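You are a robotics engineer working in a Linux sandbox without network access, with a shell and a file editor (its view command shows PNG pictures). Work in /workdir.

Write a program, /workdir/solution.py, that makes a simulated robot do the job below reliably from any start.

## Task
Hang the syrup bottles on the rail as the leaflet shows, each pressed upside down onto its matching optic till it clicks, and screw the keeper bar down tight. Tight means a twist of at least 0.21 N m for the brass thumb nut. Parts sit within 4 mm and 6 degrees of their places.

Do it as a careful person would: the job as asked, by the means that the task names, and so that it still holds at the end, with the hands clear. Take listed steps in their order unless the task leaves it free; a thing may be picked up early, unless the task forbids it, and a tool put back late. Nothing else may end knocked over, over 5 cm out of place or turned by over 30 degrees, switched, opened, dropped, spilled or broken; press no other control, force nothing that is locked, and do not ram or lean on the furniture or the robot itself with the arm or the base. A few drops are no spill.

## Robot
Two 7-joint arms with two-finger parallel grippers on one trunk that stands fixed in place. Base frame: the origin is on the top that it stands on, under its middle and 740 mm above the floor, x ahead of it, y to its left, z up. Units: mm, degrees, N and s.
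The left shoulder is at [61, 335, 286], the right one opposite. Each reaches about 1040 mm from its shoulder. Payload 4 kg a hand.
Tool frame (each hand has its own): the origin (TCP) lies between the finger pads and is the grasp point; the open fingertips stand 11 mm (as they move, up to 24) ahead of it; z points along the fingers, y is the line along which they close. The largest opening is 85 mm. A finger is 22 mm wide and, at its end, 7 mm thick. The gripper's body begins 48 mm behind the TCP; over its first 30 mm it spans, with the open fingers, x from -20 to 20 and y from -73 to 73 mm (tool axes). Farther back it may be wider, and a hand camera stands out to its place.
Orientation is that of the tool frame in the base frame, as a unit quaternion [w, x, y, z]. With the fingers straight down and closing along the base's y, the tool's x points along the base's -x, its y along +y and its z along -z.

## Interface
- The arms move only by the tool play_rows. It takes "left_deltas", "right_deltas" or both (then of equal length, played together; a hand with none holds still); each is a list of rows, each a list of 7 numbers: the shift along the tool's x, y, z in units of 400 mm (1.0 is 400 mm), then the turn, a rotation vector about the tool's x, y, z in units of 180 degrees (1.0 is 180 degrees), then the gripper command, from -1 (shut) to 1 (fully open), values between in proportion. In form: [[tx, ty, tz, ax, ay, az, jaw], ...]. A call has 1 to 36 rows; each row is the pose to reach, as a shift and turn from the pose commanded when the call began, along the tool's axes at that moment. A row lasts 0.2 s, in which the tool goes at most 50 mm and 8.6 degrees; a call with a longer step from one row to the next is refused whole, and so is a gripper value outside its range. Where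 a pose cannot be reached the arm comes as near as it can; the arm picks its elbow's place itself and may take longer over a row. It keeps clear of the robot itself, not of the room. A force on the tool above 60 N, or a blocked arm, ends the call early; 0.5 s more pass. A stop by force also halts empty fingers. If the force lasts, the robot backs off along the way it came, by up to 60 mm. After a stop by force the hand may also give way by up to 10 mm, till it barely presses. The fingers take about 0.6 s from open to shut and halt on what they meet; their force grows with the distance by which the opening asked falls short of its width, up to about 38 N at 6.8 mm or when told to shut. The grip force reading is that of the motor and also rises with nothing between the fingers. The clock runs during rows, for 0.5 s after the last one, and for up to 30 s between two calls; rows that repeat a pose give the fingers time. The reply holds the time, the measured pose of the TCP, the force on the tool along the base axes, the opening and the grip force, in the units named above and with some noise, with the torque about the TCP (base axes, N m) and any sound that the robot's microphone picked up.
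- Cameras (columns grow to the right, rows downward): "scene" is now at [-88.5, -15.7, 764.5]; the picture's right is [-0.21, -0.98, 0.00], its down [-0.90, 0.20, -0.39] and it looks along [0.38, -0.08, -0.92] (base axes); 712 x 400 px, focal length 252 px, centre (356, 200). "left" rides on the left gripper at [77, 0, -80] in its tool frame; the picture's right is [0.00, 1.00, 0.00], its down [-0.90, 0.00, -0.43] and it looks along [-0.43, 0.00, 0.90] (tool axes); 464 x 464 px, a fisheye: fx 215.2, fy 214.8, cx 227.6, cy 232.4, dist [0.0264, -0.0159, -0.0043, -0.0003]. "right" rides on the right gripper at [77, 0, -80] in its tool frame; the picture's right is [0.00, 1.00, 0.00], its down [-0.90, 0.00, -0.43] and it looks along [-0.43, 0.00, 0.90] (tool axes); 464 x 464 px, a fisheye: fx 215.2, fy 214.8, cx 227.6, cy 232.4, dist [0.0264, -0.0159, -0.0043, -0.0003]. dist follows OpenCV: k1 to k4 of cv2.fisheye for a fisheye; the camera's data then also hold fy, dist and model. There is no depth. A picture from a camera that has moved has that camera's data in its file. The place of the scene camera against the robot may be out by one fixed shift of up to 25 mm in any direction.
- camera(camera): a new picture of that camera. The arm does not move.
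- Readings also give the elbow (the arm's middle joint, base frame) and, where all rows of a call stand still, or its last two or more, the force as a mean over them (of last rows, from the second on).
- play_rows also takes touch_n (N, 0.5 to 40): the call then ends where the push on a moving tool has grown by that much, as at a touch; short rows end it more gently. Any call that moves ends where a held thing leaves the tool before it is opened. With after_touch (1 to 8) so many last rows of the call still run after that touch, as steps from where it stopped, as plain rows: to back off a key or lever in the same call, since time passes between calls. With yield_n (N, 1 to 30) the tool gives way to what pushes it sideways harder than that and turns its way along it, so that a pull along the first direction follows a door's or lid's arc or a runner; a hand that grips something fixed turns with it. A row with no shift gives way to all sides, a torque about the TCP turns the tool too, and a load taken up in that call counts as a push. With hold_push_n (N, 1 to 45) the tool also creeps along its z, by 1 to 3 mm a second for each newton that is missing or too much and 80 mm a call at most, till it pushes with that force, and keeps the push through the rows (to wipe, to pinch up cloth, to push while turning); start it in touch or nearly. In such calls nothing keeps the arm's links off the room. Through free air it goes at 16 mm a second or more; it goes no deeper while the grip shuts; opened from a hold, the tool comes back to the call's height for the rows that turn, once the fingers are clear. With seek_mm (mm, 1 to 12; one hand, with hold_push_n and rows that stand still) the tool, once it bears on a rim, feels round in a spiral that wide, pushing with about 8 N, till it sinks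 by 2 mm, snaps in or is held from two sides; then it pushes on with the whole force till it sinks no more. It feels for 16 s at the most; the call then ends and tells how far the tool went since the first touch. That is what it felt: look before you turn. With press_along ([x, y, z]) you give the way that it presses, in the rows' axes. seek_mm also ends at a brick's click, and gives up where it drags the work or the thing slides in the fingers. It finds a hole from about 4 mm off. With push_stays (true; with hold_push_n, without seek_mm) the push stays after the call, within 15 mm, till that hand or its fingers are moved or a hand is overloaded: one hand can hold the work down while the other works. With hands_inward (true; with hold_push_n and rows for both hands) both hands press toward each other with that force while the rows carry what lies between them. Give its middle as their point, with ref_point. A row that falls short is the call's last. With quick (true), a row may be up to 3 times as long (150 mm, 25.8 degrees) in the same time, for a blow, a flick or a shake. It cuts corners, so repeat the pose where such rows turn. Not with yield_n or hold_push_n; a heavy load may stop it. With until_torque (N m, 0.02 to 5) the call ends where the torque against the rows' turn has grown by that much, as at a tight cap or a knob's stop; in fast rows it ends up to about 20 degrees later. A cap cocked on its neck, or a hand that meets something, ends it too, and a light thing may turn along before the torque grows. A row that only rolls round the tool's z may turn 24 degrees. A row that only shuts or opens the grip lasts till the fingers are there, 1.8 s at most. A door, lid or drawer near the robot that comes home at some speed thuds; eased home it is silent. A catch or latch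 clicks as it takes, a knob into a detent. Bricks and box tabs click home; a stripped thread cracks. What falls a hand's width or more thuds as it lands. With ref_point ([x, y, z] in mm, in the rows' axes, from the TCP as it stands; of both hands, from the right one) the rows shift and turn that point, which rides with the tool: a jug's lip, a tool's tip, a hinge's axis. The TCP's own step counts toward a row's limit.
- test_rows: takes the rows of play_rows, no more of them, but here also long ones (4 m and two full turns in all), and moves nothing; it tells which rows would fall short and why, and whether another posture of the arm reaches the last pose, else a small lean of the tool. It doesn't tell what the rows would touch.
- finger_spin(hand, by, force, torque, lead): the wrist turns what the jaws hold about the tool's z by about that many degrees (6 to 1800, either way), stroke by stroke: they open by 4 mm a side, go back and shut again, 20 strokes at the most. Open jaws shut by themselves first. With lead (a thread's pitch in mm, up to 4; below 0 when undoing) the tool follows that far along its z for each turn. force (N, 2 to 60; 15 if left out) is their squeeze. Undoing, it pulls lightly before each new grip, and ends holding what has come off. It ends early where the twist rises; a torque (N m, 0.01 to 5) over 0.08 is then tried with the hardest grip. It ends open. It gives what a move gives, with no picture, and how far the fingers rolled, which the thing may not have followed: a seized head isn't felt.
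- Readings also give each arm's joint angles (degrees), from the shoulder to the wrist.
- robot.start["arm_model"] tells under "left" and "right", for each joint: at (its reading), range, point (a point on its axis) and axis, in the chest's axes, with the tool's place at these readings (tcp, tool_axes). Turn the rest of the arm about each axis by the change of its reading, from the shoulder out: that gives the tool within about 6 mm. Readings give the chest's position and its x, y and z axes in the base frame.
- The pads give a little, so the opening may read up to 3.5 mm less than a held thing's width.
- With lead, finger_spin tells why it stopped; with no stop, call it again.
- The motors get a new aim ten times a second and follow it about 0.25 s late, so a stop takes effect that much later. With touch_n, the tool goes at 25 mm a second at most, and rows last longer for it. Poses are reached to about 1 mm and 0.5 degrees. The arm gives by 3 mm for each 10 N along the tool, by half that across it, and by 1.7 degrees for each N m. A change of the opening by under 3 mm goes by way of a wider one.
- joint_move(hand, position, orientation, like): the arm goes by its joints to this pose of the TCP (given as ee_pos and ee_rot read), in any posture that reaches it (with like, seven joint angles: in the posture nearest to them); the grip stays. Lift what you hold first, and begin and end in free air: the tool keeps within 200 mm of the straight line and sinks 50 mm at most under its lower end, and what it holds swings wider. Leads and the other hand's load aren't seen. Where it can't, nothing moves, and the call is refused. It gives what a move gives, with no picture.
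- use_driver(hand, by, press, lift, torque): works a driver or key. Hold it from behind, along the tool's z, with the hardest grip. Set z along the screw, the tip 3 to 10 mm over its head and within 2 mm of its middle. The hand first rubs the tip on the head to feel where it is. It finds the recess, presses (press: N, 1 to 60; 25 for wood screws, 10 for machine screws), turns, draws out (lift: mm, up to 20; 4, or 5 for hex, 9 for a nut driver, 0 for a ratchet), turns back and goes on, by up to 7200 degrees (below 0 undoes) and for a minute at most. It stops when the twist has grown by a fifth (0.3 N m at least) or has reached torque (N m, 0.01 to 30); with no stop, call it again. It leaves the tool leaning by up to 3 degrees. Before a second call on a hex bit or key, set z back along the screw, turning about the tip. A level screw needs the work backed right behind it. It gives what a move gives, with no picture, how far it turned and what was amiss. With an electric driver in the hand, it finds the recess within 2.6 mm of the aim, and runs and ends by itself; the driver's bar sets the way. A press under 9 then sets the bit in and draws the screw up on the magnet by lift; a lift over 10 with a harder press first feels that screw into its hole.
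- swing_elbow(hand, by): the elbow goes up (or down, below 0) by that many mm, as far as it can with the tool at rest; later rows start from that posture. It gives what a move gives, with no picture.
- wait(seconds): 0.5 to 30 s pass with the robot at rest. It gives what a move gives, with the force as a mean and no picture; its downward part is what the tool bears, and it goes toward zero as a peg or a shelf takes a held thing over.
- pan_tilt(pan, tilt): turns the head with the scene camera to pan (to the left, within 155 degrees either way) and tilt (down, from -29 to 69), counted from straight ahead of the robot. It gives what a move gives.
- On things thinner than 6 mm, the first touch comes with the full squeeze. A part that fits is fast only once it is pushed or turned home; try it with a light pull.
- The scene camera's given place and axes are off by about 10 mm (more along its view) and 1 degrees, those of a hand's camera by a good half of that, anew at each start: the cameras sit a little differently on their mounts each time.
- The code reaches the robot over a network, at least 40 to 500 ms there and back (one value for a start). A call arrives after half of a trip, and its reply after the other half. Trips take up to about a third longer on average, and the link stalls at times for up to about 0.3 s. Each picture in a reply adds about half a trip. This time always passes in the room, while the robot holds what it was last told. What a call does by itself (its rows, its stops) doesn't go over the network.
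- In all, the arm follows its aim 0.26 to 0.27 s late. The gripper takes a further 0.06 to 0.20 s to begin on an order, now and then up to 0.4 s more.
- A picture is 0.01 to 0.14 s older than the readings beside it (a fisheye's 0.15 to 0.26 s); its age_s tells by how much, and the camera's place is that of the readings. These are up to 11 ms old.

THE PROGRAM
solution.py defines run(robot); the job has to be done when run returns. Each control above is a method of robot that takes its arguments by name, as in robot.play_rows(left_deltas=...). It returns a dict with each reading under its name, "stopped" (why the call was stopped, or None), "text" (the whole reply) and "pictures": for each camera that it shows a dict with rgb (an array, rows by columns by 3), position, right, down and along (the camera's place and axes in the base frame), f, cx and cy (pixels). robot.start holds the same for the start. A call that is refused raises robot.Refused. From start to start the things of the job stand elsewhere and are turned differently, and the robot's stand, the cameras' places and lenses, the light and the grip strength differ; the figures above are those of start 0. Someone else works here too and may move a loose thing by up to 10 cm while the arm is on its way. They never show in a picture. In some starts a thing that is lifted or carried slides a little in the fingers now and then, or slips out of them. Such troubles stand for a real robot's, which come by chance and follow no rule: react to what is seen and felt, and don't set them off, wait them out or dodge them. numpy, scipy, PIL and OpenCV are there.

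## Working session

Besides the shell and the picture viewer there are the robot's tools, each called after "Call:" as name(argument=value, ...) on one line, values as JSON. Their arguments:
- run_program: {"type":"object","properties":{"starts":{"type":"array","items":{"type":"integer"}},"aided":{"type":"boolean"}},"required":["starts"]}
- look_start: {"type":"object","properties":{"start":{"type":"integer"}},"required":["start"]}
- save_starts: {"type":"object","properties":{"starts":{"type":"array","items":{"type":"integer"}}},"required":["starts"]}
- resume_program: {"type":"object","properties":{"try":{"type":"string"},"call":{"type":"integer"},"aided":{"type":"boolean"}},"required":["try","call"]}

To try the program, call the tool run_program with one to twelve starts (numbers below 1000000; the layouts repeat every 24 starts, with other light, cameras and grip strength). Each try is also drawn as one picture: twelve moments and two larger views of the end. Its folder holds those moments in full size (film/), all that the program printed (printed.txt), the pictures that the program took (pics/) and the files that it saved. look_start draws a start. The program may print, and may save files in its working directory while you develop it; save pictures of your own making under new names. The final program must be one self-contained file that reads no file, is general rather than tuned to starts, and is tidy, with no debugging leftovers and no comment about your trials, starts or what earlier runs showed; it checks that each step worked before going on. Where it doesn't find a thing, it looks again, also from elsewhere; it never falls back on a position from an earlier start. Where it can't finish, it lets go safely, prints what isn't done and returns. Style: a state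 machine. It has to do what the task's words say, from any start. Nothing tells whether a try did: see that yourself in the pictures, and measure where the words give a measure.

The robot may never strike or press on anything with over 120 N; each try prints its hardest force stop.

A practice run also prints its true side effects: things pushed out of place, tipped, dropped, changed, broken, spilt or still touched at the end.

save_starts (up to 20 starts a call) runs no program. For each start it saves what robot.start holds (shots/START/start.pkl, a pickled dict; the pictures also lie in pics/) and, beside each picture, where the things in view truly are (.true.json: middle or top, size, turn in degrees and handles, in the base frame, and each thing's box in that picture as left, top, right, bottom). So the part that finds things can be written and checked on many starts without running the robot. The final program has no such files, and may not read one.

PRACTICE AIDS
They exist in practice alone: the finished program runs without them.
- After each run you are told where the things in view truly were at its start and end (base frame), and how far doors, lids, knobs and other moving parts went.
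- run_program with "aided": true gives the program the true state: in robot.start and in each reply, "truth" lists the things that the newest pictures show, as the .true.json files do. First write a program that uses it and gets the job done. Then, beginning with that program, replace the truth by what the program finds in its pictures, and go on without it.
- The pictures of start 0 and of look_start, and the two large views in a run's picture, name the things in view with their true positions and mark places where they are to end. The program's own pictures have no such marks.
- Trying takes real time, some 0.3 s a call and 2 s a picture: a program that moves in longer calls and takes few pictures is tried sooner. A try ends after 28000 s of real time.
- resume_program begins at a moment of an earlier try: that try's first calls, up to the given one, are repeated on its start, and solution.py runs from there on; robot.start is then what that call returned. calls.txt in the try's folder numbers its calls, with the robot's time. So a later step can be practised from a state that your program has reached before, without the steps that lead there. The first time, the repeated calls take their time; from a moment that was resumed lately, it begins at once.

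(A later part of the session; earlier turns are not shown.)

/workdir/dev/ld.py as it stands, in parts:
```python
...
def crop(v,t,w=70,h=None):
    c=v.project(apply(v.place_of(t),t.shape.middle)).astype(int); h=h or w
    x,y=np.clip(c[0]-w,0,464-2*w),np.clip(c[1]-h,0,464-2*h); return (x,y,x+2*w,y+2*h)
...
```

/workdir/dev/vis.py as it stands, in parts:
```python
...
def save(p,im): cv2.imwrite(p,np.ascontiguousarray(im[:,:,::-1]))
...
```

Call:
run_program(starts=[115,116,117,119])

```text
start 115: the program ran to its end; ended at 2141 s after 901 calls; force stops 0; side effects: none; picture: runs/036_start115/film.png
truly, at the start (base frame, mm): rail bracket middle [292.0, -384.0, 21.0], turned -142.0 degrees; red optic middle [382.0, -625.0, 52.0], turned -27.0 degrees; rail bracket middle [246.0, -497.0, 21.0], turned -175.0 degrees; yellow optic middle [172.0, -504.0, 52.0], turned -31.0 degrees; rail bracket middle [326.0, -110.0, 21.0], turned -22.0 degrees; green optic middle [411.0, -498.0, 52.0], turned 104.0 degrees; spacer sleeve middle [140.0, -29.0, 23.0], turned -124.0 degrees; spacer sleeve middle [400.0, 143.0, 23.0], turned -147.0 degrees; keeper bar middle [400.0, -240.0, 16.0], turned 90.0 degrees; red syrup bottle middle [232.0, 179.0, 75.0], turned -51.0 degrees; yellow syrup bottle middle [338.0, 46.0, 75.0], turned -118.0 degrees; green syrup bottle middle [90.0, 44.0, 75.0], turned -110.0 degrees; brass thumb nut middle [327.0, -316.0, 9.0], turned -4.0 degrees; brass thumb nut middle [338.0, -37.0, 9.0], turned 15.0 degrees
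truly, at the end (base frame, mm): rail bracket middle [157.0, -153.0, 67.0], turned 90.0 degrees; red optic middle [193.0, -328.0, 72.0], turned 90.0 degrees; rail bracket middle [157.0, -240.0, 67.0], turned 90.0 degrees; yellow optic middle [193.0, -240.0, 72.0], turned 90.0 degrees; rail bracket middle [157.0, -328.0, 67.0], turned 90.0 degrees; green optic middle [193.0, -153.0, 72.0], turned 90.0 degrees; spacer sleeve middle [201.0, -394.0, 231.0], turned 85.0 degrees; spacer sleeve middle [200.0, -85.0, 231.0], turned -177.0 degrees; keeper bar middle [201.0, -240.0, 258.0], turned 90.0 degrees; red syrup bottle middle [207.0, -328.0, 175.0], turned 91.0 degrees; yellow syrup bottle middle [207.0, -240.0, 175.0], turned 90.0 degrees; green syrup bottle middle [207.0, -153.0, 175.0], turned 89.0 degrees; brass thumb nut middle [200.0, -395.0, 271.0], turned -47.0 degrees; brass thumb nut middle [200.0, -85.0, 271.0], turned -19.0 degrees; leaflet middle [-32.0, -637.0, 133.0], turned 97.0 degrees
Trouble: the fingers no longer hold the bracket.
The bracket has left the fingers.
Trouble: the left arm was stopped: stopped (left hand): the held thing left the tool; the commanded pose is now the measured one.
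The red bottle has left the fingers.
The red bottle is not where it was.
Done: the bottles hang, and both nuts are tight.

start 116: the program ran to its end; ended at 1772 s after 733 calls; force stops 0; side effects: none; picture: runs/036_start116/film.png
truly, at the start (base frame, mm): rail bracket middle [369.0, -475.0, 21.0], turned 20.0 degrees; red optic middle [251.0, -696.0, 52.0], turned -103.0 degrees; rail bracket middle [279.0, -528.0, 21.0], turned 75.0 degrees; yellow optic middle [218.0, -600.0, 52.0], turned 10.0 degrees; rail bracket middle [431.0, -476.0, 21.0], turned -69.0 degrees; green optic middle [182.0, -516.0, 52.0], turned -173.0 degrees; spacer sleeve middle [427.0, -5.0, 23.0], turned 170.0 degrees; spacer sleeve middle [417.0, 138.0, 23.0], turned 86.0 degrees; keeper bar middle [388.0, -247.0, 16.0], turned 94.0 degrees; red syrup bottle middle [327.0, 176.0, 75.0], turned -82.0 degrees; yellow syrup bottle middle [305.0, -108.0, 75.0], turned -58.0 degrees; green syrup bottle middle [274.0, 61.0, 75.0], turned -72.0 degrees; brass thumb nut middle [167.0, 165.0, 9.0], turned -60.0 degrees; brass thumb nut middle [79.0, -38.0, 9.0], turned -156.0 degrees
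truly, at the end (base frame, mm): rail bracket middle [157.0, -240.0, 67.0], turned 90.0 degrees; red optic middle [193.0, -329.0, 72.0], turned 90.0 degrees; rail bracket middle [157.0, -328.0, 67.0], turned 90.0 degrees; yellow optic middle [193.0, -240.0, 72.0], turned 90.0 degrees; rail bracket middle [157.0, -153.0, 67.0], turned 90.0 degrees; green optic middle [193.0, -153.0, 72.0], turned 90.0 degrees; spacer sleeve middle [200.0, -395.0, 231.0], turned 110.0 degrees; spacer sleeve middle [200.0, -85.0, 231.0], turned 55.0 degrees; keeper bar middle [200.0, -240.0, 258.0], turned 90.0 degrees; red syrup bottle middle [207.0, -329.0, 175.0], turned 91.0 degrees; yellow syrup bottle middle [207.0, -240.0, 175.0], turned 89.0 degrees; green syrup bottle middle [207.0, -153.0, 175.0], turned 90.0 degrees; brass thumb nut middle [200.0, -85.0, 271.0], turned -59.0 degrees; brass thumb nut middle [200.0, -395.0, 271.0], turned 143.0 degrees; leaflet middle [0.0, -631.0, 133.0], turned 99.0 degrees
Done: the bottles hang, and both nuts are tight.

start 117: the program ran to its end; ended at 1719 s after 743 calls; force stops 0; side effects: none; picture: runs/036_start117/film.png
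truly, at the start (base frame, mm): rail bracket middle [312.0, -209.0, 21.0], turned -8.0 degrees; red optic middle [219.0, -605.0, 52.0], turned -25.0 degrees; rail bracket middle [292.0, -320.0, 21.0], turned -4.0 degrees; yellow optic middle [366.0, -611.0, 52.0], turned -117.0 degrees; rail bracket middle [317.0, -500.0, 21.0], turned 20.0 degrees; green optic middle [182.0, -498.0, 52.0], turned 145.0 degrees; spacer sleeve middle [458.0, -244.0, 23.0], turned 71.0 degrees; spacer sleeve middle [421.0, 77.0, 23.0], turned 178.0 degrees; keeper bar middle [409.0, -204.0, 16.0], turned 90.0 degrees; red syrup bottle middle [326.0, 117.0, 75.0], turned -106.0 degrees; yellow syrup bottle middle [311.0, 1.0, 75.0], turned -64.0 degrees; green syrup bottle middle [126.0, 41.0, 75.0], turned -98.0 degrees; brass thumb nut middle [317.0, -409.0, 9.0], turned -126.0 degrees; brass thumb nut middle [348.0, -301.0, 9.0], turned -100.0 degrees
truly, at the end (base frame, mm): rail bracket middle [157.0, -241.0, 67.0], turned 90.0 degrees; red optic middle [193.0, -329.0, 72.0], turned 90.0 degrees; rail bracket middle [157.0, -328.0, 67.0], turned 90.0 degrees; yellow optic middle [193.0, -241.0, 72.0], turned 90.0 degrees; rail bracket middle [157.0, -152.0, 67.0], turned 90.0 degrees; green optic middle [193.0, -152.0, 72.0], turned 90.0 degrees; spacer sleeve middle [200.0, -395.0, 231.0], turned 41.0 degrees; spacer sleeve middle [200.0, -85.0, 231.0], turned 149.0 degrees; keeper bar middle [201.0, -240.0, 258.0], turned 90.0 degrees; red syrup bottle middle [207.0, -328.0, 175.0], turned 90.0 degrees; yellow syrup bottle middle [207.0, -241.0, 175.0], turned 90.0 degrees; green syrup bottle middle [207.0, -152.0, 175.0], turned 91.0 degrees; brass thumb nut middle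 [200.0, -395.0, 271.0], turned 179.0 degrees; brass thumb nut middle [200.0, -85.0, 271.0], turned -114.0 degrees; leaflet middle [-28.0, -647.0, 133.0], turned 89.0 degrees
Trouble: the right arm has no way to its goal.
Trouble: the right arm has no way to its goal.
Trouble: the right arm has no way to its goal.
Trouble: the right arm has no way to its goal.
Trouble: the right arm has no way to its goal.
Done: the bottles hang, and both nuts are tight.

start 119: the program ran to its end; ended at 1629 s after 650 calls; force stops 0; side effects: none; picture: runs/036_start119/film.png
truly, at the start (base frame, mm): rail bracket middle [359.0, -525.0, 21.0], turned -92.0 degrees; red optic middle [278.0, -630.0, 52.0], turned -34.0 degrees; rail bracket middle [217.0, -499.0, 21.0], turned 170.0 degrees; yellow optic middle [294.0, -423.0, 52.0], turned -172.0 degrees; rail bracket middle [278.0, -18.0, 21.0], turned 153.0 degrees; green optic middle [369.0, -654.0, 52.0], turned 68.0 degrees; spacer sleeve middle [277.0, -281.0, 23.0], turned 145.0 degrees; spacer sleeve middle [233.0, 144.0, 23.0], turned 5.0 degrees; keeper bar middle [422.0, -207.0, 16.0], turned 90.0 degrees; red syrup bottle middle [309.0, 96.0, 75.0], turned -71.0 degrees; yellow syrup bottle middle [346.0, -19.0, 75.0], turned -84.0 degrees; green syrup bottle middle [187.0, 73.0, 75.0], turned -77.0 degrees; brass thumb nut middle [424.0, 34.0, 9.0], turned -43.0 degrees; brass thumb nut middle [335.0, -92.0, 9.0], turned 92.0 degrees
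truly, at the end (base frame, mm): rail bracket middle [157.0, -328.0, 67.0], turned 90.0 degrees; red optic middle [193.0, -329.0, 72.0], turned 90.0 degrees; rail bracket middle [157.0, -153.0, 67.0], turned 90.0 degrees; yellow optic middle [193.0, -241.0, 72.0], turned 90.0 degrees; rail bracket middle [157.0, -241.0, 67.0], turned 90.0 degrees; green optic middle [193.0, -153.0, 72.0], turned 90.0 degrees; spacer sleeve middle [201.0, -85.0, 231.0], turned 144.0 degrees; spacer sleeve middle [200.0, -395.0, 231.0], turned -85.0 degrees; keeper bar middle [201.0, -240.0, 258.0], turned 90.0 degrees; red syrup bottle middle [207.0, -328.0, 175.0], turned 90.0 degrees; yellow syrup bottle middle [207.0, -241.0, 175.0], turned 90.0 degrees; green syrup bottle middle [207.0, -153.0, 175.0], turned 90.0 degrees; brass thumb nut middle [200.0, -85.0, 271.0], turned -92.0 degrees; brass thumb nut middle [200.0, -395.0, 271.0], turned 0.0 degrees; leaflet middle [34.0, -621.0, 133.0], turned 100.0 degrees
The nut is not where it was.
Done: the bottles hang, and both nuts are tight.
```

```bash
cd /workdir; python -c "
from PIL import Image
ss=[115,116,117,119]
M=Image.new('RGB',(640*2,360*2))
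for i,s in enumerate(ss):
    im=Image.open(f'runs/036_start{s}/film.png').crop((0,620,640,980))
    M.paste(im,(640*(i%2),360*(i//2)))
M.save('v/ends036.png')
"; sed -n 2605,2728p solution.py; grep -n "open(\|imread\|imwrite\|pickle\|truth\|import " solution.py; grep -n "#" solution.py | cut -c1-170; for r in runs/035_* runs/036_*; do cmp -s $r/solution.py solution.py && echo -n "same "; echo $r $(grep -c "has left the fingers" $r/printed.txt) $(grep -c Warning $r/printed.txt); done
```

```text
        """Whether the held bottle has snapped onto its optic, which would now come off along with it."""
        return self.leg.part.kind == "bottle" and any(sound in self.rig.sounds for sound in ("snap", "click"))

    def slid_home(self):
        """Whether a part that seems to stand proud is home after all, since it has slid down in the fingers."""
        leg, hand, part = self.leg, self.hand, self.leg.part
        if part.kind in ("bottle", "nut") or not hand.grips(leg.grasp.width) or not 0 < self.proud() < 10:
            return False
        view, others = hand.picture(), without(self.scene.things, part)
        lower = shifted(part.at, -self.proud() * leg.up @ hand.tool[:3, :3])
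        moves = lattice((1, 0.5), (0, 1), (1, 0.5))
        as_thought, as_felt = (best_of(part, [view], others, [([at], moves)], IN_FINGERS)[1] for at in (part.at, lower))
        return as_felt > max(as_thought - 0.01, PRESENT)

    def screw(self):
        """Run the nut down its stud until it is tight on the bar; if it does not get there, run it off again."""
        hand, way = self.hand, self.proud() + THREAD_LENGTH
        gone, stopped = hand.spin(1, TIGHT, 2 * THREAD_LENGTH)
        if "torque asked" in stopped and gone > way - 2.5:
            return self.seated
        hand.spin(-1, 2 * TIGHT, min(gone + THREAD_LENGTH - way, THREAD_LENGTH) + THREAD_PITCH)
        return self.back_out

    def back_out(self):
        """Draw the part off a seat on which it has not gone home."""
        leg, hand = self.leg, self.hand
        hand.shift((leg.rise - (hand.tool - self.home)[:3, 3] @ leg.up) * leg.up, pace=5, touch_n=20)
        raise Setback(f"the {leg.part} did not go home")

    def seated(self):
        """Count the part as home."""
        leg = self.leg
        leg.part.at, leg.part.hand, leg.slot.part = self.scene.seat(leg.slot, hung=True), None, leg.part
        self.doubted = [*without(self.doubted, leg.slot.below), leg.slot]
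        return self.release

    def release(self):
        """Open the fingers and draw back."""
        leg, hand = self.leg, self.hand
        hand.open_to(leg.grasp.opening)
        hand.move(hand.tool @ pose(-BACK * EZ), pace=15)
        self.views = [hand.picture()]
        return self.inspect if leg.slot else self.settle

    def settle(self):
        """See that the part lies as it was put; after a rough carry, find anew how it lies."""
        if self.leg.rough:
            self.lose(self.leg.part, self.views)
        else:
            self.track(self.leg.part, self.views[0])
        return self.search

    def inspect(self):
        """See that a part sits in its slot, from more than one place if the first one leaves a doubt."""
        slot = self.doubted.pop()
        if slot.part is None:
            return self.search
        part, others = slot.part, without(self.scene.things, slot.part)
        views = [view for view in self.views[-1:] if sharpness(part.middle, view, others) > 0.5]
        while not views or seated_merit(part, views[-1], others) < PRESENT:
            if len(views) == 3:
                print(f"The {part} has not stayed in its place.")
                self.lose(part, self.views)
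                self.doubted += filter(None, [slot.below])
                break
            views.append(self.pilot.look_at(part.middle, 200, (-25, -10, 5), novelty(part.middle, views)))
            self.views.append(views[-1])
        return self.search

    # Setbacks, and the end

    def recover(self):
        """Go on from a setback: with the load if there is one, or else get the empty hand clear and look about."""
        leg, hand = self.leg, self.hand
        if leg and leg.part.hand:
            self.doubted = self.scene.topmost
            if hand.loaded:
                return self.retry
        self.leg = None
        if leg and leg.part.hand:
            print(f"The {leg.part} has left the fingers.")
            leg.part.at, leg.part.hand = hand.tool @ leg.part.at, None
            self.lose(leg.part, [])
        elif leg:
            self.planner.failures.append((leg.hand, leg.part.at @ leg.grip))
        if leg and hand and hand.name == leg.hand:
            hand.open_to(max(hand.opening, leg.grasp.opening))
            self.pilot.withdraw(hand)
        return self.survey if self.pilot.unseen and not self.ending else self.search

    def retry(self):
        """Carry the load to its slot once more, or put it aside if that has little promise."""
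        leg, hand = self.leg, self.hand
        self.look_at_load()
        self.misses += 1
        if self.misses > 2 or self.ending or not (leg.slot and leg.grasp.seats):
            self.planner.failures.append((hand.name, leg.goal @ leg.grip))
            self.leg = self.planner.put_aside(leg, hand.tool[:3, 3]) or leg
        return self.carry

    def finish(self):
        """Take both hands clear of the work."""
        self.leg, self.ending = None, True
        for hand in self.rig.hands.values():
            self.pilot.park(hand)
        return self.report

    def let_go(self):
        """The last resort: lower any load until something bears it, and open the fingers."""
        for hand in self.rig.hands.values():
            if hand.loaded:
                with contextlib.suppress(Setback):
                    hand.shift(-hand.tool[2, 3] * EZ, pace=10, touch_n=3)
                    hand.open_to(min(hand.width + 20, FULL_OPENING))
                    hand.step(pose(-BACK * EZ), pace=10, touch_n=8)
        return self.report

    def report(self):
        undone = [str(slot) for slot in self.scene.slots if slot.part is None] if self.scene.slots else ["everything"]
        print("Not done: " + ", ".join(undone) + "." if undone else "Done: the bottles hang, and both nuts are tight.")


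def run(robot):
    Job(robot).run()
6:import contextlib
7:import copy
8:import functools
9:import itertools
10:import operator
12:import cv2
13:import numpy as np
14:from scipy import ndimage
15:from scipy.spatial.distance import cdist
16:from scipy.spatial.transform import Rotation
266:        self.mount = np.eye(4)  # how it sits off its mount
267:        self.stray = np.zeros(3)  # how the place that its pictures give lies off the mount
268:        self.offset = np.zeros(3)  # how its arm's readings are off
450:# Every part's frame has x toward the stand's front, y along the rail and z up, as the part stands on the table.
463:# Where a part meets the part that bears it, in its own frame.
638:# The ways in which a part can lie on the table, other than upright.
645:# Balls (x, y, z, radius) that hold a carried part.
795:# How far an outstretched upper arm may sink, as the arm picks its elbow's place itself.
1031:# A finer choice of grips, for a small part that stands in a corner.
1037:# For a fallen part: the heights along its axis at which it is held, and the leans toward its top, to stand it up.
1041:# The turns about its upright axis that leave a part as it was, and how far it sinks onto its seat.
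1144:# How far a pose may be off, along and about the axes of the thing's pivot.
1385:# For each kind: the tone that gives it away, that tone's height and radius, and the step in which its turn is tried.
1388:# The same for a fallen part, and the heights along its own axis at which that tone gathers.
1481:# How the hues of a bottle's glass differ from those of its label.
2314:    # Finding things
2441:    # Taking a part up
2516:    # Putting it down
2674:    # Setbacks, and the end
same runs/035_start109 0 0
same runs/035_start110 1 0
same runs/035_start111 1 0
same runs/035_start112 1 0
same runs/035_start113 0 0
same runs/035_start114 2 0
same runs/035_start129 0 0
same runs/035_start148 3 0
same runs/036_start115 2 0
same runs/036_start116 0 0
same runs/036_start117 0 0
same runs/036_start119 0 0
```

View /workdir/v/ends036.png

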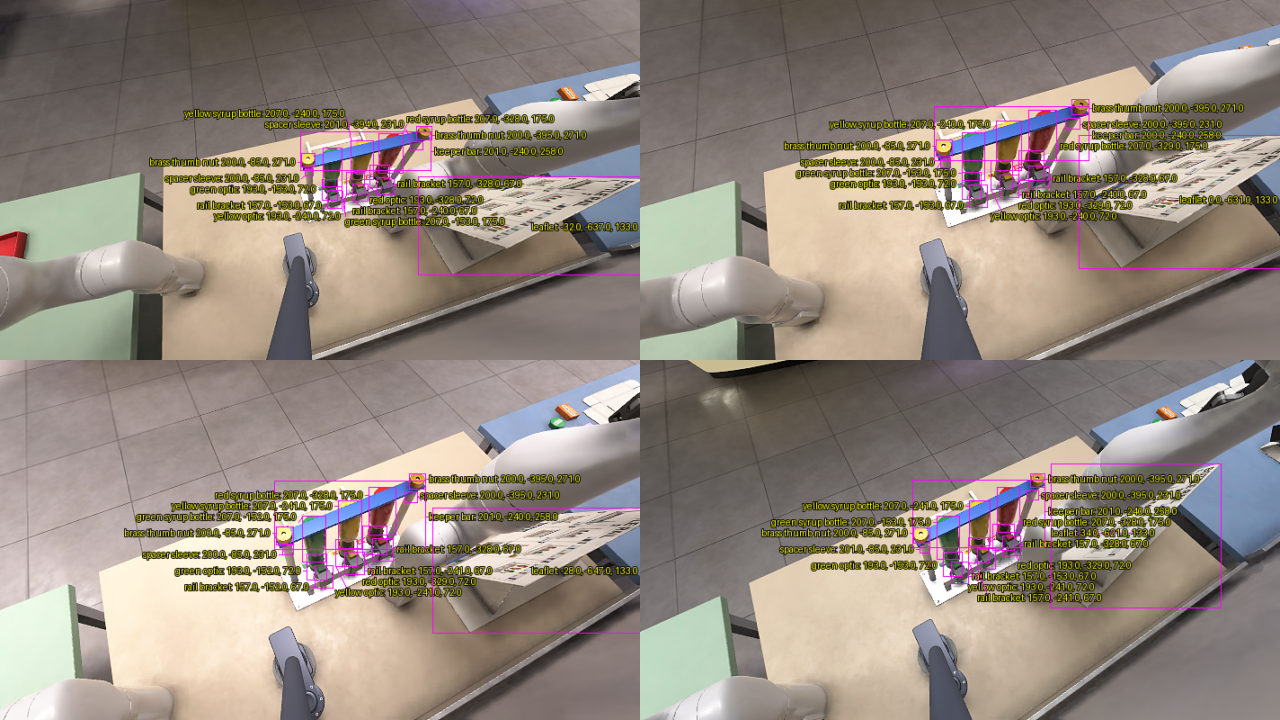

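View /workdir/runs/036_start117/film.png

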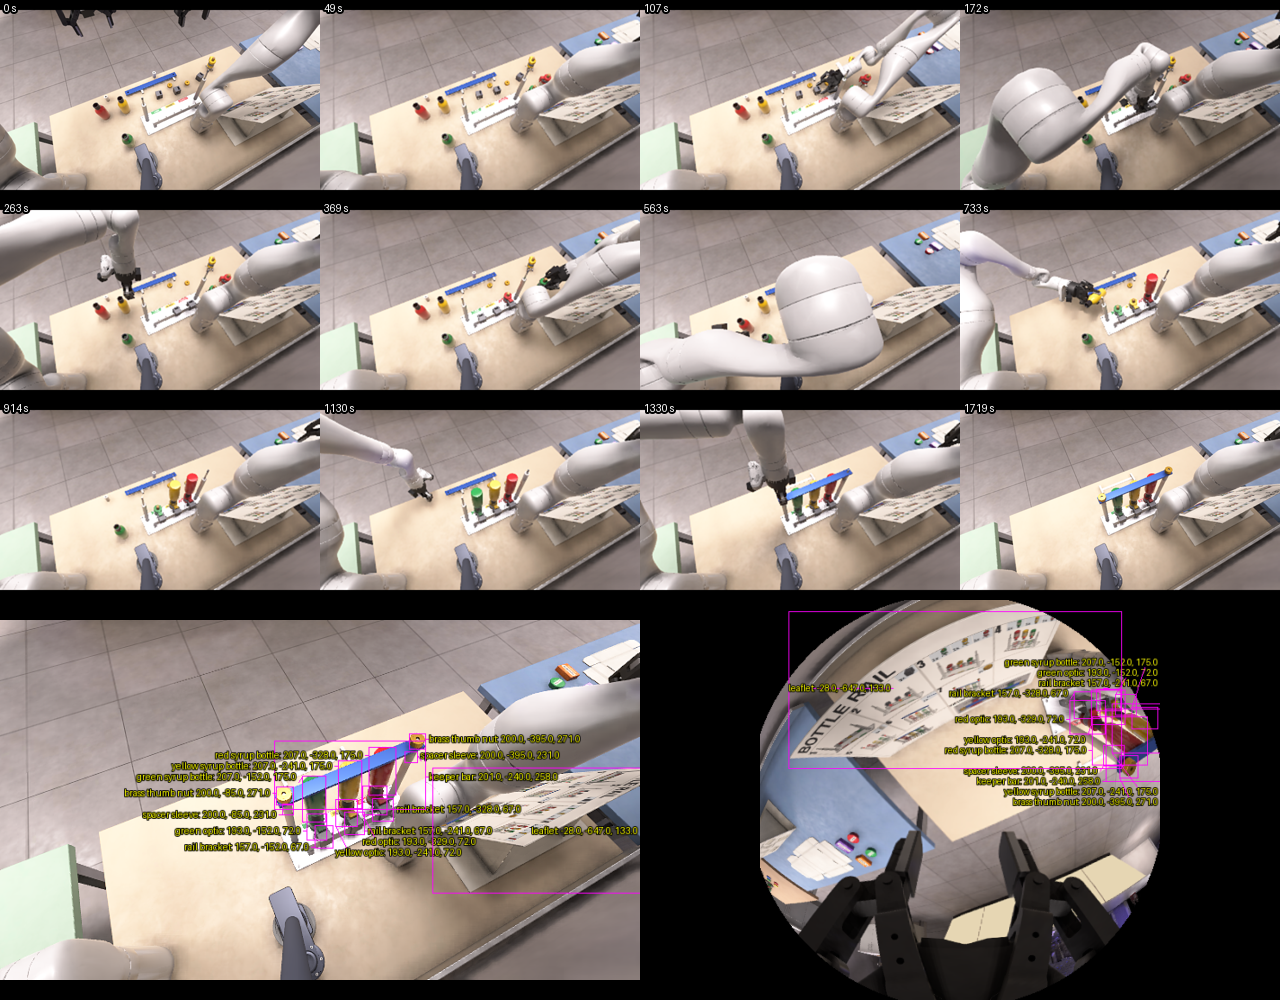

